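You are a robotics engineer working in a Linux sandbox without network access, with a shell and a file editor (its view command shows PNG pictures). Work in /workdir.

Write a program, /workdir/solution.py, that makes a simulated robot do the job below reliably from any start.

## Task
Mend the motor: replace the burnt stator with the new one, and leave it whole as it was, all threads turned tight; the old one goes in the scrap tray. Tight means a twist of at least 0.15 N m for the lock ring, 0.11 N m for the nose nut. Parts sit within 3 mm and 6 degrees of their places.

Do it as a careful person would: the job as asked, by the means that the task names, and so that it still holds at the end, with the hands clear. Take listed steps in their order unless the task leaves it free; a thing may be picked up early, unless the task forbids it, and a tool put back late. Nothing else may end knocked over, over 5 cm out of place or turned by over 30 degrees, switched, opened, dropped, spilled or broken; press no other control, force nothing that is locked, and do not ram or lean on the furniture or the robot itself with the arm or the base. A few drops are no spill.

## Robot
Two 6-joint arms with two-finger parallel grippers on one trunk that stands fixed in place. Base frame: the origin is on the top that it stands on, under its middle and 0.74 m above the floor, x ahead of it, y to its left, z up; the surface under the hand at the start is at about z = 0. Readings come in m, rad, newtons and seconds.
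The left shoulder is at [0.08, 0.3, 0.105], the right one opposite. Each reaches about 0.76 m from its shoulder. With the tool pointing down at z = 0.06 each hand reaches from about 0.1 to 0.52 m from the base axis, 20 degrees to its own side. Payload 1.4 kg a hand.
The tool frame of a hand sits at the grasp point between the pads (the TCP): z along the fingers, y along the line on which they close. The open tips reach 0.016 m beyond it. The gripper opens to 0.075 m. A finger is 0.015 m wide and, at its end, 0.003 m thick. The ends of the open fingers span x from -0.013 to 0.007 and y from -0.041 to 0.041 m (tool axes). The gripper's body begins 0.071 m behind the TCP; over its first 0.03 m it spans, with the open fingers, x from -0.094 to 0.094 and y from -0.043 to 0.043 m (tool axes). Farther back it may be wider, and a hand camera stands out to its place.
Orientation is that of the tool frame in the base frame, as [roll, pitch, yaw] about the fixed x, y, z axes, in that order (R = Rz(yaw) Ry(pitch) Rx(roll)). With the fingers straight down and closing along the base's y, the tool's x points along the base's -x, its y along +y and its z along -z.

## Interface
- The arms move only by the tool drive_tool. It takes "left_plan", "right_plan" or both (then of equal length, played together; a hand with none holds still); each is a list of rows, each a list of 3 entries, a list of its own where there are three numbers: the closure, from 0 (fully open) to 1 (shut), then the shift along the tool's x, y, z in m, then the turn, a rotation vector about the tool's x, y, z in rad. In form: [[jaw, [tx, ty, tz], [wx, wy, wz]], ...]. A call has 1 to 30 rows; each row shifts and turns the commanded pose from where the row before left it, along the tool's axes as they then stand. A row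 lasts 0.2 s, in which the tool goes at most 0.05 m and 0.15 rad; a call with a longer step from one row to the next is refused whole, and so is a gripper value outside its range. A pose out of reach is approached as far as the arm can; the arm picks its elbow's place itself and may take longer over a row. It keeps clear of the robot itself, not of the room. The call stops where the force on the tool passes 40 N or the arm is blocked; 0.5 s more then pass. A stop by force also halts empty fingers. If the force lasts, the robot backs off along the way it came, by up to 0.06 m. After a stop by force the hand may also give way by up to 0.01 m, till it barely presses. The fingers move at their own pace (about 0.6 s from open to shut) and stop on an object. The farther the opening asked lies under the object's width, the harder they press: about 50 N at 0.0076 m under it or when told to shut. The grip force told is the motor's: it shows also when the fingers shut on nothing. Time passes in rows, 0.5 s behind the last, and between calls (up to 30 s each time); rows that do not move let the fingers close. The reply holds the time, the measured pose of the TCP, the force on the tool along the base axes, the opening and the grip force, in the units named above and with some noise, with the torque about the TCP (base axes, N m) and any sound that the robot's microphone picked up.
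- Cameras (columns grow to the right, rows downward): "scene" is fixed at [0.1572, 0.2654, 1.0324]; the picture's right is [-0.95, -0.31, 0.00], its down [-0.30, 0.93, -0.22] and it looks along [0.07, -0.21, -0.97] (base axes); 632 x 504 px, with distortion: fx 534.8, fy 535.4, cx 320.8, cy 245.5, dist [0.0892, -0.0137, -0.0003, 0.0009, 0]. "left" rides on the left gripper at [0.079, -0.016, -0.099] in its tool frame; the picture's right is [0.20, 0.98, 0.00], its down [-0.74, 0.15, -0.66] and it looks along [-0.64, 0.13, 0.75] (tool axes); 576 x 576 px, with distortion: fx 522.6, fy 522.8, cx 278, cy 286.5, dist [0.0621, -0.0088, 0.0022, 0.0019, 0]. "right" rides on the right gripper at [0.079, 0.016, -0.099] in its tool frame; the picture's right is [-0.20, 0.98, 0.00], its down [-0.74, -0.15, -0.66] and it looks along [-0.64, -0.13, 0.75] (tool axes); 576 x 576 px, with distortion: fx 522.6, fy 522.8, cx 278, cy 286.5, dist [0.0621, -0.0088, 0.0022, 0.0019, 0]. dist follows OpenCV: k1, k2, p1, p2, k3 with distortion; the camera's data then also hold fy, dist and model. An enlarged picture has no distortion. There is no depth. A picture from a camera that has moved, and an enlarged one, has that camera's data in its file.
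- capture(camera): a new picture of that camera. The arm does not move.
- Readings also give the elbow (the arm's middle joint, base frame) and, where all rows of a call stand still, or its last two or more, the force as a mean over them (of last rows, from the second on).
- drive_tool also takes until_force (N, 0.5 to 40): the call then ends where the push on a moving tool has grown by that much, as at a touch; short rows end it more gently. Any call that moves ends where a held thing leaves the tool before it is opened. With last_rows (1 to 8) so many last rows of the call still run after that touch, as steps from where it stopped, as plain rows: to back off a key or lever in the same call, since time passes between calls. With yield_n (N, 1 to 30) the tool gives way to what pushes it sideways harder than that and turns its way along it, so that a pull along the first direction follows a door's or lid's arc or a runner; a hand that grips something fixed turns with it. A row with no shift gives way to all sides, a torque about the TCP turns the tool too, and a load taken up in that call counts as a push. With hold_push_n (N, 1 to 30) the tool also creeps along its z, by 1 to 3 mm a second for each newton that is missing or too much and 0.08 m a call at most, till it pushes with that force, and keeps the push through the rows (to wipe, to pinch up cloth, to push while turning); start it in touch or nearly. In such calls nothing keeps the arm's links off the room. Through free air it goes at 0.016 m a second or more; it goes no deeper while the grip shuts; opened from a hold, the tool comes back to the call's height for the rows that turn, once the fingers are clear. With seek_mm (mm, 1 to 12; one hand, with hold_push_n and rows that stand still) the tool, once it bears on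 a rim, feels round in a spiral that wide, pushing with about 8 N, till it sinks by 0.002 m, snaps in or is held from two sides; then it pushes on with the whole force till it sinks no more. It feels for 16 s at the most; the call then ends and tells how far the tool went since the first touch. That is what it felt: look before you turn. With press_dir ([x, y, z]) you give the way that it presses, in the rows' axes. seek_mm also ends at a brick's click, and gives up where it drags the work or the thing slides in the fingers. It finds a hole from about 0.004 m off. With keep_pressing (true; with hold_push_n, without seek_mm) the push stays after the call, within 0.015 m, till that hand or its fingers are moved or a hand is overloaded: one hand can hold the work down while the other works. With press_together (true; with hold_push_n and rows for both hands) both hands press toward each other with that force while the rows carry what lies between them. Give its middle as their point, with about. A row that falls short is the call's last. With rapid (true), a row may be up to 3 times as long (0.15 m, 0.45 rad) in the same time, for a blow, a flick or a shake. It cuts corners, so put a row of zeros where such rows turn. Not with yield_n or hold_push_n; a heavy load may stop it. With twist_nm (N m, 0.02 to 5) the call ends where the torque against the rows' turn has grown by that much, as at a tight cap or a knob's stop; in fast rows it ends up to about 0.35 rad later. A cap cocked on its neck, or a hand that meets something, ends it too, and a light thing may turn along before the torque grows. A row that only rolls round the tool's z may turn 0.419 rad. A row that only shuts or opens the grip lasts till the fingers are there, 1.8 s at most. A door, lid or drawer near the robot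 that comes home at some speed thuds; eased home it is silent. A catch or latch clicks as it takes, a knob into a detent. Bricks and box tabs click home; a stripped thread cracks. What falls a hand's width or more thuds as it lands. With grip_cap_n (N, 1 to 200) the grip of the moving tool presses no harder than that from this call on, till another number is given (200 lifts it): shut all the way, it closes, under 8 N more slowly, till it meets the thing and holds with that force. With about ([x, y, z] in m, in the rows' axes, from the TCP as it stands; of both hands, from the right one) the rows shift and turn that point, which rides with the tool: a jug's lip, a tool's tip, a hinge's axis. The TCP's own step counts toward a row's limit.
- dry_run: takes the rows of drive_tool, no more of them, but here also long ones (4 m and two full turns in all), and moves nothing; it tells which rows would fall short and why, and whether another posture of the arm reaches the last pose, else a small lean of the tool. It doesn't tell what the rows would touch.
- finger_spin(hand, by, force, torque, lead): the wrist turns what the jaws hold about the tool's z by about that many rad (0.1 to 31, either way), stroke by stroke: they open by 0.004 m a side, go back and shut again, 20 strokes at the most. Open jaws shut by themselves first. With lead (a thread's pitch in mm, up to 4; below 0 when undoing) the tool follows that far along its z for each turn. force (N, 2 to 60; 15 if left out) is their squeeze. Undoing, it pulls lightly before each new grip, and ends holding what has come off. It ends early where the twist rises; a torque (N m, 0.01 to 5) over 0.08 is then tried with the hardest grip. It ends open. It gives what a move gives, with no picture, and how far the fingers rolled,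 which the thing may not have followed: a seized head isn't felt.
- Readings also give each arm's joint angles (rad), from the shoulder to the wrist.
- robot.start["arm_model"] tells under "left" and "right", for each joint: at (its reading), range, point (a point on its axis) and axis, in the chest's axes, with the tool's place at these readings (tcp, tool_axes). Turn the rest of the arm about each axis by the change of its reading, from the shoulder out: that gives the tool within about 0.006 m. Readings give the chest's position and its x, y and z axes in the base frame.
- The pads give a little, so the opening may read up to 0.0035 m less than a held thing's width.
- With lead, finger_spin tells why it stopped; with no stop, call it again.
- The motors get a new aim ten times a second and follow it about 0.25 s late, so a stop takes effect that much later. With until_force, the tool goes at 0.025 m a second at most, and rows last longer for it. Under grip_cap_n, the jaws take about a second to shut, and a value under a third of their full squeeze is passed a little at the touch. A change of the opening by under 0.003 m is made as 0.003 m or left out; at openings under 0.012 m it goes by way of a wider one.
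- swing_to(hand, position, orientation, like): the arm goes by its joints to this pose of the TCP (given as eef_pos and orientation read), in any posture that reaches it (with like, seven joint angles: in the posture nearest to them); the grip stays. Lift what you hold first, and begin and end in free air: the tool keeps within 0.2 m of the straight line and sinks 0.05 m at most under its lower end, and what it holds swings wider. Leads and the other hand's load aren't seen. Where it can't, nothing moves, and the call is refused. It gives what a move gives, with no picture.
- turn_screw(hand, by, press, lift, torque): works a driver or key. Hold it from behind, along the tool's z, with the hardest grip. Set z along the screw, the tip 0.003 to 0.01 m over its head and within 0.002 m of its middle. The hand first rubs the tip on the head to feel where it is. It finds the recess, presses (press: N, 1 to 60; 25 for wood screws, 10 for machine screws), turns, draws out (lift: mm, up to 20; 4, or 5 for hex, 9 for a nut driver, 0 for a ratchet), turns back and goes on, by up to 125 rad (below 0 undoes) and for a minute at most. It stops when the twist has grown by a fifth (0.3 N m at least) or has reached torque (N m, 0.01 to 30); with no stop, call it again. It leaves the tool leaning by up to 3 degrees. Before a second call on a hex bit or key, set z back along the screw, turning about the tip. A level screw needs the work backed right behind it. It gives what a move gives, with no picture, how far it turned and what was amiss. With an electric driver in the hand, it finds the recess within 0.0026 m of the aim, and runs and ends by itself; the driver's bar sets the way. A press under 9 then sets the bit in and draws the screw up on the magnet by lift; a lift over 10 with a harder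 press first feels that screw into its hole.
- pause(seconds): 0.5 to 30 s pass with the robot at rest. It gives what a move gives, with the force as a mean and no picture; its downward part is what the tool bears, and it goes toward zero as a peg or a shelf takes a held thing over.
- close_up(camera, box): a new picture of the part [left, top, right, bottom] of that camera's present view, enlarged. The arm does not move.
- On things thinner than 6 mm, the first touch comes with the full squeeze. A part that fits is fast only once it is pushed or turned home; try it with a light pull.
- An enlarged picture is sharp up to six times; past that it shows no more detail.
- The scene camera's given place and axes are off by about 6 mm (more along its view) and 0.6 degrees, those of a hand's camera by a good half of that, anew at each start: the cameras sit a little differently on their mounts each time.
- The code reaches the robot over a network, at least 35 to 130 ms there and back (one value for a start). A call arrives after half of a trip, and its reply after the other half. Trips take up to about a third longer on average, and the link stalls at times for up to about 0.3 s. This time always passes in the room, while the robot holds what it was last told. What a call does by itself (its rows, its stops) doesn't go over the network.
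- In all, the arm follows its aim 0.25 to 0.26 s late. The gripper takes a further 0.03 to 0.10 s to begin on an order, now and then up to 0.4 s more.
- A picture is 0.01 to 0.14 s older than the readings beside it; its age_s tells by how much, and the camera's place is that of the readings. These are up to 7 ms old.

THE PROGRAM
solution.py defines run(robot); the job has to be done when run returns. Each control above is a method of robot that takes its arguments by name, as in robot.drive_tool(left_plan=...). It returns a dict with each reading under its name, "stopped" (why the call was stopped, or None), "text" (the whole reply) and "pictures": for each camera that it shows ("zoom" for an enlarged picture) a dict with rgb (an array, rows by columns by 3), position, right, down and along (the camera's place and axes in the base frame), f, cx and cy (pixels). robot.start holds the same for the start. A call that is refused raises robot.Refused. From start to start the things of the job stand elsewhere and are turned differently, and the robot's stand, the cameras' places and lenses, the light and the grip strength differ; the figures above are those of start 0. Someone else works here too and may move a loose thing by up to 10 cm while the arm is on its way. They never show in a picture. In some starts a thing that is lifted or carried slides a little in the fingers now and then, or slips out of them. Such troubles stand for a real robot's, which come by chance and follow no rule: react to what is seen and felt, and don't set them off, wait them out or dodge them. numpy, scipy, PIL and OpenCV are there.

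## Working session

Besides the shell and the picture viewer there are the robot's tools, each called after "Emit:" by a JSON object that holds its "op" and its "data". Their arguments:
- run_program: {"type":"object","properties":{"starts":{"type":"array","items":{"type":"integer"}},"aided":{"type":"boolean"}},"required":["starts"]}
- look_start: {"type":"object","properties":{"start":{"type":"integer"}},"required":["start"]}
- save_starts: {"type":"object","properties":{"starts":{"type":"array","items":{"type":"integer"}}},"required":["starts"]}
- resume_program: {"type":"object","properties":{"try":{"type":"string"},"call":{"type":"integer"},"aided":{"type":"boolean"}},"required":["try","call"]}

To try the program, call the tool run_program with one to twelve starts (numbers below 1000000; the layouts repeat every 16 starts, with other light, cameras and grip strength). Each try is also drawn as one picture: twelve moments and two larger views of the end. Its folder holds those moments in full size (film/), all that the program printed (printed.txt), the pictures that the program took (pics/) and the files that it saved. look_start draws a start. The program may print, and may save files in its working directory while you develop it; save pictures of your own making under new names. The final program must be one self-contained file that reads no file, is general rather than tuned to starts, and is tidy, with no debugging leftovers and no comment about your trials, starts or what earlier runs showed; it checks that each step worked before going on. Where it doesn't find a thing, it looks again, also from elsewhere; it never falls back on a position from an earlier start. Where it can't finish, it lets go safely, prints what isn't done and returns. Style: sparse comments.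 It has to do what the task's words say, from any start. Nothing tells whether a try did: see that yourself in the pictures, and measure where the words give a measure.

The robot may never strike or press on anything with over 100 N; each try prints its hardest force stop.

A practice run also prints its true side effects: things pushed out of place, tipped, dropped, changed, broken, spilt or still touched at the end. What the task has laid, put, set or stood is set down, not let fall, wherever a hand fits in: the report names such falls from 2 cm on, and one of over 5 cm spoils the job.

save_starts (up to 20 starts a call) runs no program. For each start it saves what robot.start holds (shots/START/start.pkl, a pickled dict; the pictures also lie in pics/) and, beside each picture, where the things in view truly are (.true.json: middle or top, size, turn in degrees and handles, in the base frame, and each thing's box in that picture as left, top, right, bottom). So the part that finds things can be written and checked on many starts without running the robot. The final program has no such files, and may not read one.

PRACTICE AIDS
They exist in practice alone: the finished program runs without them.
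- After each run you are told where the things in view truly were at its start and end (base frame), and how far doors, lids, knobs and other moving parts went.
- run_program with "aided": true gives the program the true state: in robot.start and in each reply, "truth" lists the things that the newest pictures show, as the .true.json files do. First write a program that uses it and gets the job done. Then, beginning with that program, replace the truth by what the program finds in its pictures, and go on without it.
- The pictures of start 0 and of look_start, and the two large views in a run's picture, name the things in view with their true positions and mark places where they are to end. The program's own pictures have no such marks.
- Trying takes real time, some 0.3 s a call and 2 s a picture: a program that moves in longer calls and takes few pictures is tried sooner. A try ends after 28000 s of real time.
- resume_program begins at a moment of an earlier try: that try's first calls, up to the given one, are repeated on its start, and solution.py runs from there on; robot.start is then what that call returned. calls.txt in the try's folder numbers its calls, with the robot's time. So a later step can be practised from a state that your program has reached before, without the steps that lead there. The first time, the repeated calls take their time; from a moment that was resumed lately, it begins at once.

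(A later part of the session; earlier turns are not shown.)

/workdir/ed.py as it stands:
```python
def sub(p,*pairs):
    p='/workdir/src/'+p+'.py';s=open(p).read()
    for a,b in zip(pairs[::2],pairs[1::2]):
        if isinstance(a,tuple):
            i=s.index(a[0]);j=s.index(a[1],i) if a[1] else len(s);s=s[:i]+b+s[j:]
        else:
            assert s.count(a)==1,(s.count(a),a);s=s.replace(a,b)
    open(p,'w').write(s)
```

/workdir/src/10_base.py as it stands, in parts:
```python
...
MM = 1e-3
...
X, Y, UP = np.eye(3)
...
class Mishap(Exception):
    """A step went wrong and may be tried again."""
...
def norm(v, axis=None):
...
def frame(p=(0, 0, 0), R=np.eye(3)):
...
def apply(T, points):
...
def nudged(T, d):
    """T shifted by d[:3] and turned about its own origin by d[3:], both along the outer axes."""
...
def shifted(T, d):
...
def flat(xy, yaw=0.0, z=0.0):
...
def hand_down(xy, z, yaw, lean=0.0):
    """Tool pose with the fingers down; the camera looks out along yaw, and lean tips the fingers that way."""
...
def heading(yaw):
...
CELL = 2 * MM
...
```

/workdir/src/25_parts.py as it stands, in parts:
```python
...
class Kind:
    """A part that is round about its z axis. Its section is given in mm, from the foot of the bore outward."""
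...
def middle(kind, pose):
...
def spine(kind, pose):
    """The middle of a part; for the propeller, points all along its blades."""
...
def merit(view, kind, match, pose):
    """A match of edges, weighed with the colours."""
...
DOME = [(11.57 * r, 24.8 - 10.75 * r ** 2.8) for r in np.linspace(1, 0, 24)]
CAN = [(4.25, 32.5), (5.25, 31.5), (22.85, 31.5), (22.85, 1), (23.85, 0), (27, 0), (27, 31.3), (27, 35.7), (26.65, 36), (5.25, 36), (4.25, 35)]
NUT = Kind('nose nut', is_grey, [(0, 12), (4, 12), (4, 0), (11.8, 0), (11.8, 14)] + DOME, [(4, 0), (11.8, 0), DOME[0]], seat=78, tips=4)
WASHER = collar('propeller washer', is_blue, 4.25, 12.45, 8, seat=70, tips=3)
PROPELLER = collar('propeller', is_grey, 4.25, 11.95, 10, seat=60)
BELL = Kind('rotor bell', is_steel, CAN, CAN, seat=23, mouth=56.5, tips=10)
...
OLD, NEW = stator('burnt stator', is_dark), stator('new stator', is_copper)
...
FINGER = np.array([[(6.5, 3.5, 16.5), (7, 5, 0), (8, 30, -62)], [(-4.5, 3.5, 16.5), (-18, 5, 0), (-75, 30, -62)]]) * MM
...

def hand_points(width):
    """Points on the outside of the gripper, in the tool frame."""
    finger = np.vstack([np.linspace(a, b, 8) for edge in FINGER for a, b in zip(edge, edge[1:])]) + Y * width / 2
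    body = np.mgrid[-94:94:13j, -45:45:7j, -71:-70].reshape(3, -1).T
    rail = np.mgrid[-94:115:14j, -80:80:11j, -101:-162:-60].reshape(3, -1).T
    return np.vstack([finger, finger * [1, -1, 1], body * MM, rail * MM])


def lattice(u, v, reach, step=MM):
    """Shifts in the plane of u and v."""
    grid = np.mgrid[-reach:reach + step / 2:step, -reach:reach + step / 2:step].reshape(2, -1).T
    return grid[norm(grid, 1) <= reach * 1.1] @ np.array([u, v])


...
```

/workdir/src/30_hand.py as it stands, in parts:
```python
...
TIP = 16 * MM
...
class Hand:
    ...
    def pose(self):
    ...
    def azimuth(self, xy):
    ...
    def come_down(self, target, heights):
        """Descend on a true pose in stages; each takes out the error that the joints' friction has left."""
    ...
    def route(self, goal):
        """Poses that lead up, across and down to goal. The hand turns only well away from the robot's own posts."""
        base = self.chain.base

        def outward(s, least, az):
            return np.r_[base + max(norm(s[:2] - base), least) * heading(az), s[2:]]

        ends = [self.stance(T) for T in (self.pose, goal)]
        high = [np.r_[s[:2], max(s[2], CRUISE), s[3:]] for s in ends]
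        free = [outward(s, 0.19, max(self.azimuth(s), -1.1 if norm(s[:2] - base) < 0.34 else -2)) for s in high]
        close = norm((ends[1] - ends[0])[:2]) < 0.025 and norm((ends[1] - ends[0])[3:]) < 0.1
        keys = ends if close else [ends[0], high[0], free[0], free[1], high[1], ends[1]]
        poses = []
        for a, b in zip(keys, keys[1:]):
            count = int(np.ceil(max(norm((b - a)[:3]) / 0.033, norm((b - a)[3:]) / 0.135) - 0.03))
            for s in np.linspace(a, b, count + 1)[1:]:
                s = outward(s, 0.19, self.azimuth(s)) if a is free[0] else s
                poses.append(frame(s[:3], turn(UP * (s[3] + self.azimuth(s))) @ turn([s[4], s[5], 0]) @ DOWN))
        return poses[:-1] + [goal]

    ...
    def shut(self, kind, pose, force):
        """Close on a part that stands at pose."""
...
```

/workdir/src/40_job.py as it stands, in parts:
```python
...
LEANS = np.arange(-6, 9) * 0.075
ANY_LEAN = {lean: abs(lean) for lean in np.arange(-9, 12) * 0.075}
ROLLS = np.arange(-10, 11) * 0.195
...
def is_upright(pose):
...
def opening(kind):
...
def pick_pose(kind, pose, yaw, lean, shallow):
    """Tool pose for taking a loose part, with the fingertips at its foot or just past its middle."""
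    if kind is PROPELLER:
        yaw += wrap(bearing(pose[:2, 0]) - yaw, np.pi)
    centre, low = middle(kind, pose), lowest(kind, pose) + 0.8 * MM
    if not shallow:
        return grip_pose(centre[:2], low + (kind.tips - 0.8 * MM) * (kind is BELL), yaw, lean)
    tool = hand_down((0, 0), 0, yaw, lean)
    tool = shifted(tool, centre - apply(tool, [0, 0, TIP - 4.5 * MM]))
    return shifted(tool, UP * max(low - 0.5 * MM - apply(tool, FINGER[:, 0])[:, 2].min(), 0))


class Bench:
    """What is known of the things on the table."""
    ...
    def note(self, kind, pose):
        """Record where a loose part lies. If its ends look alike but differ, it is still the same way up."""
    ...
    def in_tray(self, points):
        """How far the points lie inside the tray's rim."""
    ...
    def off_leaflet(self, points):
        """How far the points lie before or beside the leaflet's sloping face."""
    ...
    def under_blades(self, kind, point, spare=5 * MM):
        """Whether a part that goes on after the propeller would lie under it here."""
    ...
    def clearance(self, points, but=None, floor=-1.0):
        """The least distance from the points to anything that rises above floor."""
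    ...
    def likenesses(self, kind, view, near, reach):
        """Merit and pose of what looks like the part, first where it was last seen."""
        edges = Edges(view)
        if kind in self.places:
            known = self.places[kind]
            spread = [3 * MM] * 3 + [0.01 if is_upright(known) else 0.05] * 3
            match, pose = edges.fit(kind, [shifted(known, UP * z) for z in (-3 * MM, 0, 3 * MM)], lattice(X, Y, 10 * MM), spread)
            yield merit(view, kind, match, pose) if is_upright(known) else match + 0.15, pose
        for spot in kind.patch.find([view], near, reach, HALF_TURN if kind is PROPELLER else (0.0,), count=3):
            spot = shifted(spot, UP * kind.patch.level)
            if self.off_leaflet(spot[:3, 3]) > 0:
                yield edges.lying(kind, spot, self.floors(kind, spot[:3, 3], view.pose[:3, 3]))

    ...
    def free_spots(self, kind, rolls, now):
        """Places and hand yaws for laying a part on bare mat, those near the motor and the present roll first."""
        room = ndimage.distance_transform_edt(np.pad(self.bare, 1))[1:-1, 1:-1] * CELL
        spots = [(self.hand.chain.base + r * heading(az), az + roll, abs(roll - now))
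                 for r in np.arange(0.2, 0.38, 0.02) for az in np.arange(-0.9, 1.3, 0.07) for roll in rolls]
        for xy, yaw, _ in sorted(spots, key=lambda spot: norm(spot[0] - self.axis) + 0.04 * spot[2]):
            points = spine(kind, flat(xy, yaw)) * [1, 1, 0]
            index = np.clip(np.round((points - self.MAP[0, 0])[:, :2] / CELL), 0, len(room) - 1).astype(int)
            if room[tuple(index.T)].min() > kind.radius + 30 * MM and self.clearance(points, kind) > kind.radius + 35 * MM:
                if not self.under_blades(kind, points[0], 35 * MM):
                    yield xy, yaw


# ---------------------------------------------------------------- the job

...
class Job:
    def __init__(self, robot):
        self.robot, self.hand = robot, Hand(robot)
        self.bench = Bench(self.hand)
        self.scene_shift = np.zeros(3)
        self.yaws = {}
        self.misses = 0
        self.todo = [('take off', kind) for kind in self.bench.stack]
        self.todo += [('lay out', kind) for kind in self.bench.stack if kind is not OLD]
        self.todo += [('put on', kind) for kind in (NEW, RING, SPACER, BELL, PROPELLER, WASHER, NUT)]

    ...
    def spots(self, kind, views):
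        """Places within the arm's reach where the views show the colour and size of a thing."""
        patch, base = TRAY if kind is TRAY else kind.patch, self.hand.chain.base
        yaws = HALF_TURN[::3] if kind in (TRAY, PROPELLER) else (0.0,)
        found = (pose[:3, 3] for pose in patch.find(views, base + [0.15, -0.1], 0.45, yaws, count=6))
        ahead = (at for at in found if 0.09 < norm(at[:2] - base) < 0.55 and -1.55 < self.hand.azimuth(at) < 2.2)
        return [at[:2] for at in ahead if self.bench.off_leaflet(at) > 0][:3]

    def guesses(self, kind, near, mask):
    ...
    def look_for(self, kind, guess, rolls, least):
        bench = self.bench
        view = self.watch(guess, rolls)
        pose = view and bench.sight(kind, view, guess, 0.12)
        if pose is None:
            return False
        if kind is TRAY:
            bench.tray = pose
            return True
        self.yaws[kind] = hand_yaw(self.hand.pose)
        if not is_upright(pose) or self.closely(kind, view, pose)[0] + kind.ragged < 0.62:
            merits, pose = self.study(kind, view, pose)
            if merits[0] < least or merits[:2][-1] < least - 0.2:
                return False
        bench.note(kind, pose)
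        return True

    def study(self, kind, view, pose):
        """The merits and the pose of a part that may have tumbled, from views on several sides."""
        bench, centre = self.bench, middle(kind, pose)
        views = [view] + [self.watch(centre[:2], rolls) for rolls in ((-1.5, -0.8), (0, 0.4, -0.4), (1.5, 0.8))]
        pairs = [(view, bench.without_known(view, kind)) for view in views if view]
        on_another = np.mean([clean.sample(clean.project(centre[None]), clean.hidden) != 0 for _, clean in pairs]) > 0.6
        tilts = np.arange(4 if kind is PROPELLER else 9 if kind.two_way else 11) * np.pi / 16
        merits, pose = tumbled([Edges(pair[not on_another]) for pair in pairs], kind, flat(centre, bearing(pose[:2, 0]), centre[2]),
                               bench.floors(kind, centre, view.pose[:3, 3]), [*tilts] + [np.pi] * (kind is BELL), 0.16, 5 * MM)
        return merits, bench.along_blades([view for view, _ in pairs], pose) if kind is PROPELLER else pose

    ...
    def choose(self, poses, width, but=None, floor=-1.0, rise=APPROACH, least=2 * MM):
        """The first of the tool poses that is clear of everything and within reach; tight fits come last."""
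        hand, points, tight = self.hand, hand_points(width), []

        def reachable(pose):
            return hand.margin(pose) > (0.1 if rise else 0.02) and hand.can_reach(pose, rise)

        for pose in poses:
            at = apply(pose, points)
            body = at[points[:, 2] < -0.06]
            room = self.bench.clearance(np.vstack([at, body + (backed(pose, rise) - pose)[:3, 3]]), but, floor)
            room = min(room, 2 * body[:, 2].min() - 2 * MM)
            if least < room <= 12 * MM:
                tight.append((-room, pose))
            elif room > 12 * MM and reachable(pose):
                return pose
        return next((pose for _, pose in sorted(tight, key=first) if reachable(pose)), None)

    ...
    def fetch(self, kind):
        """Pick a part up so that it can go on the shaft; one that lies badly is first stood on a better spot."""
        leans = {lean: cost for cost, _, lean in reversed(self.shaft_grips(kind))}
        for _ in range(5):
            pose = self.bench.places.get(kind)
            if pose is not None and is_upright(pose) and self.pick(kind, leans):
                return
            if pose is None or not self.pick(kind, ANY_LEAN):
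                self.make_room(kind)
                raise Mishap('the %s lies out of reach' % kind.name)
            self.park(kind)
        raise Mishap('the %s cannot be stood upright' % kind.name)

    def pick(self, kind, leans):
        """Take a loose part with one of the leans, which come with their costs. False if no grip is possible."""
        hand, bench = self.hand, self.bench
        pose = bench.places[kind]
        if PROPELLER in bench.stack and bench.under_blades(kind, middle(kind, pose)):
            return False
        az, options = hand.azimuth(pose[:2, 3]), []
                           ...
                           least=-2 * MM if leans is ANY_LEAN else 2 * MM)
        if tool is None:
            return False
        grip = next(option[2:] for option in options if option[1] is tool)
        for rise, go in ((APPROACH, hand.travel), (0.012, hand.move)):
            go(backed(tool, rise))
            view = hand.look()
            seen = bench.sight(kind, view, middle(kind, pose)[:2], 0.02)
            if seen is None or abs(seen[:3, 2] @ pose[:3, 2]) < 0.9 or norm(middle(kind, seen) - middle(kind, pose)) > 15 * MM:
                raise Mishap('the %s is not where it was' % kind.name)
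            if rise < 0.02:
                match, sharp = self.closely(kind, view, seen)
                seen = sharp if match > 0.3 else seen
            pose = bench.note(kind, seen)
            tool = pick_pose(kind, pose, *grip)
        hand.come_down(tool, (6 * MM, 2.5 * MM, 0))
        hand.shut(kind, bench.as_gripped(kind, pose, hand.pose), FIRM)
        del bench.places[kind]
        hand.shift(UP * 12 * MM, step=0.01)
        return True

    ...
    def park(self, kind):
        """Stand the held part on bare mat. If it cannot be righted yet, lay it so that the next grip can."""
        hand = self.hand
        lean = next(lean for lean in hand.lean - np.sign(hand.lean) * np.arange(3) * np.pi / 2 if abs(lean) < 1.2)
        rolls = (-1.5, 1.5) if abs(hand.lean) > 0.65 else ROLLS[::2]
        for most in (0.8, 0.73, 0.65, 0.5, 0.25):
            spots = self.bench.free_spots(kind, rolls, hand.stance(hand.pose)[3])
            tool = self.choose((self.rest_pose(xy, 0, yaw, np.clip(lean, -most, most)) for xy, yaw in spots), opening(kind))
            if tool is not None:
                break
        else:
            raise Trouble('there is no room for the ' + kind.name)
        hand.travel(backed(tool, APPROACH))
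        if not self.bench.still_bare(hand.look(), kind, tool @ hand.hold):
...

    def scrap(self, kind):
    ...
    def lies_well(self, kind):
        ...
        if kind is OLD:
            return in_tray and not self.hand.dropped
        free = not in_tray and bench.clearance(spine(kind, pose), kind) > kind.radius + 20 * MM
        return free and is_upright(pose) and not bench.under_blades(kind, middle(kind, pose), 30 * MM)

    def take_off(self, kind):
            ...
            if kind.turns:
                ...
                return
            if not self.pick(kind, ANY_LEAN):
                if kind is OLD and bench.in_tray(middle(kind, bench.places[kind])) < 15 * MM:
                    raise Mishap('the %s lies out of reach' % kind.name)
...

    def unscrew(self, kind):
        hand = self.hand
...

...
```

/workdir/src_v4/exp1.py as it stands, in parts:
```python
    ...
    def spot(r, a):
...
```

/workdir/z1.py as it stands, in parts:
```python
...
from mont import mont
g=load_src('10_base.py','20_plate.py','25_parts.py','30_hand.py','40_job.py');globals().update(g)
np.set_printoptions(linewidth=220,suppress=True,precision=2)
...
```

```bash
cd /workdir && cp -r src src_v5 && cat > tmp/e1.py <<'E'
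import sys; sys.path.insert(0,'/workdir')
from ed import sub
sub('25_parts',
('def hand_points(width):', 'def lattice('), '''def finger_points(width):
    finger = np.vstack([np.linspace(a, b, 8) for edge in FINGER for a, b in zip(edge, edge[1:])]) + Y * width / 2
    return np.vstack([finger, finger * [1, -1, 1]])


def hand_points(width):
    """Points on the outside of the gripper, in the tool frame."""
    heel = np.mgrid[-97:-61:4j, 0:30:3j, -54:-53].reshape(3, -1).T * MM + Y * width / 2
    body = np.mgrid[-94:72:12j, -45:45:7j, -71:-70].reshape(3, -1).T * MM
    rail = np.mgrid[-94:98:13j, -80:80:11j, -101:-162:-60].reshape(3, -1).T * MM
    return np.vstack([finger_points(width), heel, heel * [1, -1, 1], body, rail])


''',
"NUT = Kind('nose nut', is_grey, [(0, 12), (4, 12), (4, 0), (11.8, 0), (11.8, 14)] + DOME, [(4, 0), (11.8, 0), DOME[0]], seat=78, tips=4)",
"""BORE = [(0, 12), (4.25, 12), (4.25, 0.9), (5.15, 0), (11.8, 0)]
NUT = Kind('nose nut', is_grey, BORE + [(11.8, 14)] + DOME, BORE[2:] + DOME[:1], seat=78, tips=4)""")
sub('30_hand',
'''        def outward(s, least, az):
            return np.r_[base + max(norm(s[:2] - base), least) * heading(az), s[2:]]
''','''        def outward(s, az, most=1.0):
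            return np.r_[base + np.clip(norm(s[:2] - base), 0.19, most) * heading(az), s[2:]]

        def cleared(s):
            az = self.azimuth(s)
            if az < -1.5:
                return outward(s, -1.1, 0.2)
            return outward(s, max(az, -1.1) if norm(s[:2] - base) < 0.34 else az)
''',
'''        free = [outward(s, 0.19, max(self.azimuth(s), -1.1 if norm(s[:2] - base) < 0.34 else -2)) for s in high]
''','''        free = [cleared(s) for s in high]
''',
"s = outward(s, 0.19, self.azimuth(s)) if", "s = outward(s, self.azimuth(s)) if")
sub('40_job',
'np.arange(-9, 12) * 0.075', 'np.arange(-9, 13) * 0.075',
'''    tool = hand_down((0, 0), 0, yaw, lean)
    tool = shifted(tool, centre - apply(tool, [0, 0, TIP - 4.5 * MM]))
    return shifted(tool, UP * max(low - 0.5 * MM - apply(tool, FINGER[:, 0])[:, 2].min(), 0))
''','''    tool = hand_down((0, 0), 0, yaw, lean)
    if kind is PROPELLER:
        tool = nudged(tool, np.r_[0, 0, 0, 0.7 * np.cross(tool[:3, 1], pose[:3, 1]) * np.sign(tool[:3, 1] @ pose[:3, 1])])
    tool = shifted(tool, centre - apply(tool, [0, 0, TIP - 4.5 * MM]))
    return shifted(tool, UP * max(low - 0.5 * MM - apply(tool, finger_points(opening(kind)))[:, 2].min(), 0))
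''',
"yield merit(view, kind, match, pose) if is_upright(known) else match + 0.15, pose",
"yield merit(view, kind, match, pose) + 0.1 if is_upright(known) else match + 0.15, pose",
('        spots = [(self.hand.chain.base + r * heading(az), az + roll', '# ---------------------------------------------------------------- the job'),
'''        for spare, radii, bearings in ((30 * MM, (0.2, 0.38), (-0.9, 1.3)), (15 * MM, (0.18, 0.46), (-1.25, 1.8))):
            spots = [(self.hand.chain.base + r * heading(az), az + roll, abs(roll - now))
                     for r in np.arange(*radii, 0.02) for az in np.arange(*bearings, 0.07) for roll in rolls]
            for xy, yaw, _ in sorted(spots, key=lambda spot: norm(spot[0] - self.axis) + 0.04 * spot[2]):
                points = spine(kind, flat(xy, yaw)) * [1, 1, 0]
                index = np.clip(np.round((points - self.MAP[0, 0])[:, :2] / CELL), 0, len(room) - 1).astype(int)
                if room[tuple(index.T)].min() > kind.radius + spare and self.clearance(points, kind) > kind.radius + spare + 5 * MM:
                    if not self.under_blades(kind, points[0], 35 * MM):
                        yield xy, yaw


''',
'''        ahead = (at for at in found if 0.09 < norm(at[:2] - base) < 0.55 and -1.55 < self.hand.azimuth(at) < 2.2)
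        return [at[:2] for at in ahead if self.bench.off_leaflet(at) > 0][:3]
''','''        # The robot's mast stands at the origin and leans back; the arm stays this side of it.
        near = (at for at in found if 0.09 < norm(at[:2] - base) < 0.55 and (at[0] > 0.05 or at[1] > 0.11))
        return [at[:2] for at in near if self.bench.off_leaflet(at) > 0][:3]
''',
'''        bench.note(kind, pose)
        return True
''','''        self.unmoved = kind in bench.places and norm(middle(kind, pose) - middle(kind, bench.places[kind])) < 8 * MM
        bench.note(kind, pose)
        return True
''',
'''        self.misses = 0
''','''        self.misses = 0
        self.unmoved = False
''',
"[*tilts] + [np.pi] * (kind is BELL)", "[*tilts] + [np.pi] * (not kind.two_way)",
"body = at[points[:, 2] < -0.06]", "body = at[points[:, 2] < -0.05]",
'''            if seen is None or abs(seen[:3, 2] @ pose[:3, 2]) < 0.9 or norm(middle(kind, seen) - middle(kind, pose)) > 15 * MM:
                raise Mishap('the %s is not where it was' % kind.name)
''','''            if seen is None or abs(seen[:3, 2] @ pose[:3, 2]) < 0.9 or norm(middle(kind, seen) - middle(kind, pose)) > 15 * MM:
                # A part that has just been found again in its place may only show badly from here.
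                if not self.unmoved:
                    raise Mishap('the %s is not where it was' % kind.name)
                seen = pose
''',
'''        hand.come_down(tool, (6 * MM, 2.5 * MM, 0))
        hand.shut(kind, bench.as_gripped''','''        self.unmoved = False
        hand.come_down(tool, (6 * MM, 2.5 * MM, 0))
        hand.shut(kind, bench.as_gripped''',
"for most in (0.8, 0.73, 0.65, 0.5, 0.25):", "for most in (0.9, 0.8, 0.73, 0.65, 0.58, 0.5, 0.25):",
'''            return in_tray and not self.hand.dropped
''','''            return in_tray and abs(pose[2, 2]) > 0.8 and not self.hand.dropped
''',
('''            if not self.pick(kind, ANY_LEAN):
                if kind is OLD and''', '    def unscrew('), '''            self.pick(kind, ANY_LEAN)
        for tries in range(4):
            if hand.held is OLD and (abs(hand.lean) < 0.45 or tries == 3):
                return self.scrap(kind)
            if hand.held:
                self.park(kind)
                if tries < 3 and (kind is OLD or not is_upright(bench.places[kind])):
                    self.pick(kind, ANY_LEAN)
        if kind is OLD and bench.in_tray(middle(kind, bench.places[kind])) < 15 * MM:
            raise Mishap('the %s lies out of reach' % kind.name)

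''')
E
python3 tmp/e1.py; cat z1.py | head -30; cat ts.py ts2.py
```

```text
from lib import *
import numpy as np
from mont import mont
g=load_src('10_base.py','20_plate.py','25_parts.py','30_hand.py','40_job.py');globals().update(g)
np.set_printoptions(linewidth=220,suppress=True,precision=2)
K={k.name:k for k in (NUT,WASHER,PROPELLER,BELL,SPACER,RING,OLD,NEW)}
def draw(w,kind,pose,sc=1):
    im=np.clip(w.rgb*1.1,0,255).astype(np.uint8).copy()
    if sc!=1: im=cv2.resize(im,None,fx=sc,fy=sc,interpolation=cv2.INTER_CUBIC)
    _,at,_=Edges(w).contour(kind,pose)
    for p in at: cv2.circle(im,tuple((p*sc+(sc-1)/2).round().astype(int)),2,(255,255,0),-1)
    return im
if __name__=='__main__':
    V={v['n']:v for v in views(sys.argv[1])};ims=[]
    for n in map(int,sys.argv[2:]):
        v=V[n];w=as_view(g,v);k=K[v['name']];print(n,w.size,w.f,v['part'][:3,3]*1e3)
        ims.append(draw(w,k,flat(v['motor'][:2,3],0,k.seat)))
    mont(ims,'tmp/m.png',3,560)
# sight regression: every view in which the target stands on the table
from z1 import *
class H: pass
NAME=lambda k:'long propeller' if k is PROPELLER else k.name
rng=np.random.default_rng(0);out=[]
for r in sys.argv[2:]:
    seen={}
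    for v in views(r):
        if v['tag'] not in ('pick','watch','set_down') or v['n']<40 or v['hold'] is not None or v['name'] is None: continue
        T=v['truth'];h=H();h.motor=v['motor'];h.held=None;b=Bench(h);b.stack={};k=K[v['name']]
        seen[k]=seen.get(k,0)+1
        if seen[k]>6: continue
        for o in K.values():
            t=T.get(NAME(o))
            if not t: continue
            P=flat(t['centre'][:2],t['yaw']*DEG,t['foot_top_z'][0])
            if norm(P[:2,3]-b.axis)<0.015: b.stack[o]=o.seat; b.blades=t['yaw']*DEG if o is PROPELLER else b.blades
            elif P[2,3]<0.01: b.places[o]=P
        if k not in b.places or T[NAME(k)]['n']!=v['n']: continue
        t=T['scrap tray'];b.tray=flat(t['centre'][:2],t['yaw']*DEG)
        P=b.places.pop(k);w=as_view(g,v);at=w.project(middle(k,P))
        if not w.inside(at,30) or w.hidden[int(at[1]),int(at[0])]: continue
        p=b.sight(k,w,P[:2,3]+rng.normal(0,.03,2),0.12)
        ok=p is not None and norm(middle(k,p)[:2]-P[:2,3])<0.016
        b.places[k]=shifted(P,np.r_[rng.normal(0,.003,2),0]);m,p2=next(b.likenesses(k,b.without_known(w,k),P[:2,3],.02));m=m if ok and norm(p2[:3,3]-p[:3,3])<.004 else 0
        out.append(dict(r=r,n=v['n'],tag=v['tag'],k=k.name,ok=ok,m=m,tilt=p[2,2] if ok else 1))
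pickle.dump(out,open(sys.argv[1],'wb'))
import pickle,numpy as np
O=pickle.load(open('tmp/tsa.pkl','rb'))+pickle.load(open('tmp/tsb.pkl','rb'))
for k in sorted({o['k'] for o in O}):
    t=sorted([o for o in O if o['k']==k],key=lambda o:o['m'])
    print(k,len(t),'median %.2f'%np.median([o['m'] for o in t]),'tilted',[(o['r'],o['n']) for o in t if abs(o['tilt'])<.99][:3],'worst',' '.join('%s:%d/%s=%.2f'%(o['r'].replace('_start','s'),o['n'],o['tag'][:2],o['m']) for o in t[:6]))
```

```bash
cd /workdir && ls && wc -l src/*.py && cat src/10_base.py
```

```text
b1.py
build.sh
c1.py
c2.py
c3.py
c4.py
c5.py
c6.py
c7.py
dl.sh
e1.py
e2.py
e3.py
ed.py
f1.py
f2.py
f3.py
f4.py
geo.py
kin0.py
lg.py
lib.py
ls1.py
ls2.py
m1.py
mk.py
mont.py
n1.py
n2.py
os1.py
os2.py
p1.py
p2.py
p3.py
pics
rp.py
runs
s1.py
s2.py
s3.py
s4.py
s5.py
s6.py
shots
sl.py
solution.py
src
src_v1
src_v2
src_v3
src_v4
src_v5
start0
sy.sh
t1.py
td.py
tmp
ts.py
ts2.py
v1.py
vm.py
vw.py
w1.py
wb.py
wb2.py
z1.py
z2.py
z3.py
z4.py
z5.py
z6.py
z7.py
z8.py
   328 src/10_base.py
   148 src/20_plate.py
   288 src/25_parts.py
   318 src/30_hand.py
   814 src/40_job.py
   217 src/dev_tail.py
    57 src/exp1.py
    29 src/exp2.py
    28 src/exp3.py
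    52 src/exp4.py
    36 src/exp5.py
    24 src/exp6.py
    64 src/exp7.py
     7 src/exp8.py
    19 src/exp9.py
    89 src/expb.py
    25 src/expc.py
  2543 total
"""Mend the motor: strip the shaft, swap the stator, rebuild the stack and tighten both threads."""
import copy
import itertools
import re

import cv2
import numpy as np
from scipy import ndimage
from scipy.optimize import least_squares
from scipy.spatial.transform import Rotation

MM = 1e-3
DEG = np.pi / 180
X, Y, UP = np.eye(3)
DOWN = np.diag([-1.0, 1.0, -1.0])


class Mishap(Exception):
    """A step went wrong and may be tried again."""


class Short(Mishap):
    """The arm fell short of a pose."""


class Trouble(Exception):
    """The job cannot go on."""


# ---------------------------------------------------------------- geometry

def norm(v, axis=None):
    return np.linalg.norm(v, axis=axis)


def first(pair):
    return pair[0]


def turn(w):
    return cv2.Rodrigues(np.array(w, float))[0]


def rotvec(R):
    return Rotation.from_matrix(R).as_rotvec()


def wrap(angle, period=2 * np.pi):
    return (angle + period / 2) % period - period / 2


def frame(p=(0, 0, 0), R=np.eye(3)):
    T = np.eye(4)
    T[:3, :3], T[:3, 3] = R, p
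    return T


def inverse(T):
    return frame(-T[:3, :3].T @ T[:3, 3], T[:3, :3].T)


def apply(T, points):
    return np.asarray(points) @ T[:3, :3].T + T[:3, 3]


def nudged(T, d):
    """T shifted by d[:3] and turned about its own origin by d[3:], both along the outer axes."""
    return frame(T[:3, 3] + d[:3], turn(d[3:]) @ T[:3, :3])


def shifted(T, d):
    return frame(T[:3, 3] + d, T[:3, :3])


def gap(A, B):
    """The nudge that takes B to A."""
    return np.r_[A[:3, 3] - B[:3, 3], rotvec(A[:3, :3] @ B[:3, :3].T)]


def flat(xy, yaw=0.0, z=0.0):
    return frame([xy[0], xy[1], z], turn(UP * yaw))


def hand_down(xy, z, yaw, lean=0.0):
    """Tool pose with the fingers down; the camera looks out along yaw, and lean tips the fingers that way."""
    return frame([xy[0], xy[1], z], turn(UP * yaw) @ turn(Y * -lean) @ DOWN)


def hand_yaw(T):
    return np.arctan2(T[1, 1], T[0, 1]) - np.pi / 2


def heading(yaw):
    return np.array([np.cos(yaw), np.sin(yaw)])


def bearing(v):
    return np.arctan2(v[1], v[0])


def beyond(points, half, radius=0.0):
    """Distance of points outside a rounded rectangle about the origin, below zero inside it."""
    d = abs(points[..., :2]) - half
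    return norm(np.maximum(d, 0), -1) + np.minimum(d.max(-1), 0) - radius


def jacobian(f, x, step=1e-5):
    y = f(x)
    return np.array([(f(x + step * e) - y) / step for e in np.eye(len(x))]).T


class Chain:
    """Kinematics of the left arm."""
    JOINTS = [0, 1, 3, 4, 5, 6]

    def __init__(self, start):
        model = start['arm_model']['left']
        chest = np.array(start['chest position'])
        self.at, self.range, points, axes = (np.array(model[k])[self.JOINTS] for k in ('at', 'range', 'point', 'axis'))
        self.points = points + chest
        self.axes = axes / norm(axes, 1)[:, None]
        self.tool = frame(model['tcp'] + chest, turn(rotvec(np.array(model['tool_axes']).T)))
        self.base = self.points[0, :2]

    def forward(self, q):
        """Tool pose, and a point on and the direction of each joint's axis."""
        R, t, points, axes = np.eye(3), np.zeros(3), [], []
        for point, axis, angle in zip(self.points, self.axes, q - self.at):
            points.append(R @ point + t)
            axes.append(R @ axis)
            R = R @ turn(axis * angle)
            t = points[-1] - R @ point
        return frame(t, R) @ self.tool, np.array(points), np.array(axes)

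    def solve(self, T):
        q = self.at.copy()
        az = bearing(T[:2, 3] - self.base)
        q[0] = az * self.axes[0, 2]
        q[5] = wrap(hand_yaw(T) - az) * self.axes[5, 2]
        for _ in range(30):
            now, points, axes = self.forward(q)
            error = gap(T, now)
            if abs(error).max() < 1e-4:
                return q
            J = np.vstack([np.cross(axes, now[:3, 3] - points).T, axes.T])
            step = np.linalg.solve(J.T @ J + 1e-5 * np.eye(6), J.T @ error)
            q += step * min(1, 0.4 / abs(step).max())
        return None

    def margin(self, T):
        """How far the tightest joint is from its end at this pose; below zero it is out of reach."""
        q = self.solve(T)
        return -1.0 if q is None else min((q - self.range[:, 0]).min(), (self.range[:, 1] - q).min())


# ---------------------------------------------------------------- pictures

class View:
    """A picture with its camera, its colours balanced on the green mat."""
    MAT = np.array([102, 136, 116], np.float32)

    def __init__(self, picture, gain=None):
        rgb = picture['rgb'].astype(np.float32)
        r, g, b = rgb[::4, ::4].transpose(2, 0, 1) + 4
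        mat = rgb[::4, ::4][(g * g > 1.2 * r * b) & (g > 1.1 * r)]
        if len(mat) > (50 if gain is None else 2500):
            gain = self.MAT / np.percentile(mat, 60, axis=0).astype(np.float32)
        self.gain = np.ones(3, np.float32) if gain is None else gain
        self.rgb = rgb * self.gain
        self.size = np.array(self.rgb.shape[1::-1])
        self.f = np.array([picture['f'], picture.get('fy', picture['f'])])
        self.c = np.array([picture['cx'], picture['cy']])
        self.k = np.array(picture.get('dist', np.zeros(5)), float)
        axes = np.array([picture['right'], picture['down'], picture['along']], float).T
        self.pose = self.given = frame(picture['position'], turn(rotvec(axes)))
        self.hidden = np.zeros(self.rgb.shape[:2], bool)

    def project(self, points, pose=None):
        pose = self.pose if pose is None else pose
        local = (points - pose[:3, 3]) @ pose[:3, :3]
        depth = np.maximum(local[..., 2], 1e-3)
        x, y = local[..., 0] / depth, local[..., 1] / depth
        r, k = np.minimum(x * x + y * y, 2.0), self.k
        g = 1 + r * (k[0] + r * (k[1] + r * k[4]))
        return np.stack([x * g + 2 * k[2] * x * y + k[3] * (r + 2 * x * x),
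                         y * g + 2 * k[3] * x * y + k[2] * (r + 2 * y * y)], -1) * self.f + self.c

    def rays(self, pixels):
        K = np.array([[self.f[0], 0, self.c[0]], [0, self.f[1], self.c[1]], [0, 0, 1]])
        pixels = np.array(pixels, float)
        xy = cv2.undistortPoints(pixels.reshape(-1, 1, 2), K, self.k).reshape(pixels.shape)
        return np.concatenate([xy, np.ones_like(xy[..., :1])], -1) @ self.pose[:3, :3].T

    def on_level(self, pixels, z):
        rays, eye = self.rays(pixels), self.pose[:3, 3]
        return eye + rays * ((z - eye[2]) / np.minimum(rays[..., 2:], -1e-3))

    def inside(self, pixels, border=0):
        return ((pixels >= border) & (pixels <= self.size - 1 - border)).all(-1)

    def sample(self, pixels, image=None):
        """Interpolated values at the pixels, NaN outside the picture."""
        image = self.rgb if image is None else image
        at = [pixels[..., 1], pixels[..., 0]]
        if image.ndim == 2:
            return ndimage.map_coordinates(image.astype(np.float32), at, order=1, cval=np.nan)
        return np.stack([ndimage.map_coordinates(image[..., i], at, order=1, cval=np.nan) for i in range(3)], -1)


def tints(rgb):
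    """Red against green, green against blue, and brightness."""
    r, g, b = (rgb[..., i] + 4 for i in range(3))
    return (r - g) / (r + g), (g - b) / (g + b), (r + g + b) / 3


def is_mat(rgb):
    rg, gb, _ = tints(rgb)
    return (rg < -0.07) & (gb > 0.025)


def is_navy(rgb):
    rg, gb, _ = tints(rgb)
    return (gb < -0.055) & (gb > -0.2) & (rg < -0.04)


def is_copper(rgb):
    rg, gb, level = tints(rgb)
    return (rg > 0.14) & (gb > 0.15) & (level > 45)


def is_brass(rgb):
    rg, gb, _ = tints(rgb)
    return (rg > -0.03) & (rg < 0.2) & (gb > 0.28)


def is_red(rgb):
    rg, gb, _ = tints(rgb)
    return (rg > 0.3) & (gb < 0.15)


def is_blue(rgb):
    return tints(rgb)[1] < -0.2


def is_grey(rgb):
    rg, gb, level = tints(rgb)
    return (abs(rg) < 0.05) & (abs(gb) < 0.055) & (level > 85)


def is_dark(rgb):
    rg, gb, level = tints(rgb)
    return (rg < 0.12) & (gb > -0.08) & (level < 70)


def is_steel(rgb):
    rg, gb, level = tints(rgb)
    return (is_dark(rgb) | (abs(rg) < 0.07) & (gb > -0.09) & (gb < 0.04) & (level < 200)) & ~is_navy(rgb)


def paper_or_mat(rgb):
    rg, gb, level = tints(rgb)
    return 1.0 * ((abs(rg) < 0.04) & (gb > 0) & (level > 130)) - is_mat(rgb)


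def navy_or_mat(rgb):
    return 2.0 * is_navy(rgb) - is_mat(rgb)


def normals_in_picture(view, points, tangents, outward, pose=None):
    at = view.project(points, pose)
    along = view.project(points + tangents * 1e-4, pose) - at
    across = along[:, ::-1] * [1, -1] / np.maximum(norm(along, 1), 1e-9)[:, None]
    side = ((view.project(points + outward * 1e-4, pose) - at) * across).sum(1)
    return at, across * np.where(side < 0, -1, 1)[:, None]


# ---------------------------------------------------------------- things as patches of colour on the table

CELL = 2 * MM


def cells(reach):
    steps = np.arange(-round(reach / CELL), round(reach / CELL) + 1) * CELL
    return np.stack(np.meshgrid(steps, steps, 0, indexing='ij'), -1)[:, :, 0]


def laid_flat(views, colour, points):
    """For a grid of points: the share of the views that show the colour there, and whether any shows the place."""
    hits, seen = np.zeros((2, *points.shape[:2]), np.float32)
    for view in views:
        pixels = np.clip(view.project(points), -9, 9999).astype(np.float32)
        hits += cv2.remap(np.float32(colour(view.rgb) * ~view.hidden), pixels, None, cv2.INTER_LINEAR)
        seen += cv2.remap(np.float32(~view.hidden), pixels, None, cv2.INTER_LINEAR)
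    return hits / np.maximum(seen, 1), np.minimum(seen, 1)


class Patch:
    """A rounded rectangle of one colour at some height, with other colours round it."""

    def __init__(self, colour, level, half, radius=0.0, blur=0.0, least=0.3, open_back=False):
        self.colour, self.level, self.least = colour, level, least
        self.half, self.radius, self.blur, self.open_back = np.array(half, float), radius, blur, open_back
        self.span = norm(self.half) + radius + blur + 12 * MM

    def find(self, views, centre, reach, yaws=(0.0,), floor=0.0, count=1):
        """Up to count poses within reach of centre, the best match first."""
        grid = cells(reach + self.span) + np.r_[centre, floor + self.level]
        hits, seen = laid_flat(views, self.colour, grid)
        scores = []
        for yaw in yaws:
            local = cells(self.span) @ turn(UP * yaw)
            out = beyond(local, self.half, self.radius)
            around = (out > self.blur) & (out < self.blur + 12 * MM) & ~(self.open_back & (local[..., 1] > self.half[1]))
            inner, outer = ([cv2.filter2D(image, -1, np.float32(zone / zone.sum())) for image in (hits, seen)]
                            for zone in (out < 0, around))
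            scores.append(inner[0] / np.maximum(inner[1], 0.6) - outer[0] / np.maximum(outer[1], 0.3))
        away = norm(grid[..., :2] - centre, 2) / reach
        best = (np.max(scores, 0) - 0.03 * away) * (away <= 1)
        found = []
        while len(found) < count and best.max() > self.least:
            at = np.unravel_index(best.argmax(), best.shape)
            found.append(flat(grid[at], yaws[np.argmax([score[at] for score in scores])], floor))
            best[norm(grid - grid[at], 2) < self.span] = 0
        return found


HALF_TURN = np.arange(0, 180, 4) * DEG
LEAFLET = Patch(paper_or_mat, 0.0, (0.21, 0.012), least=0.9, open_back=True)
```

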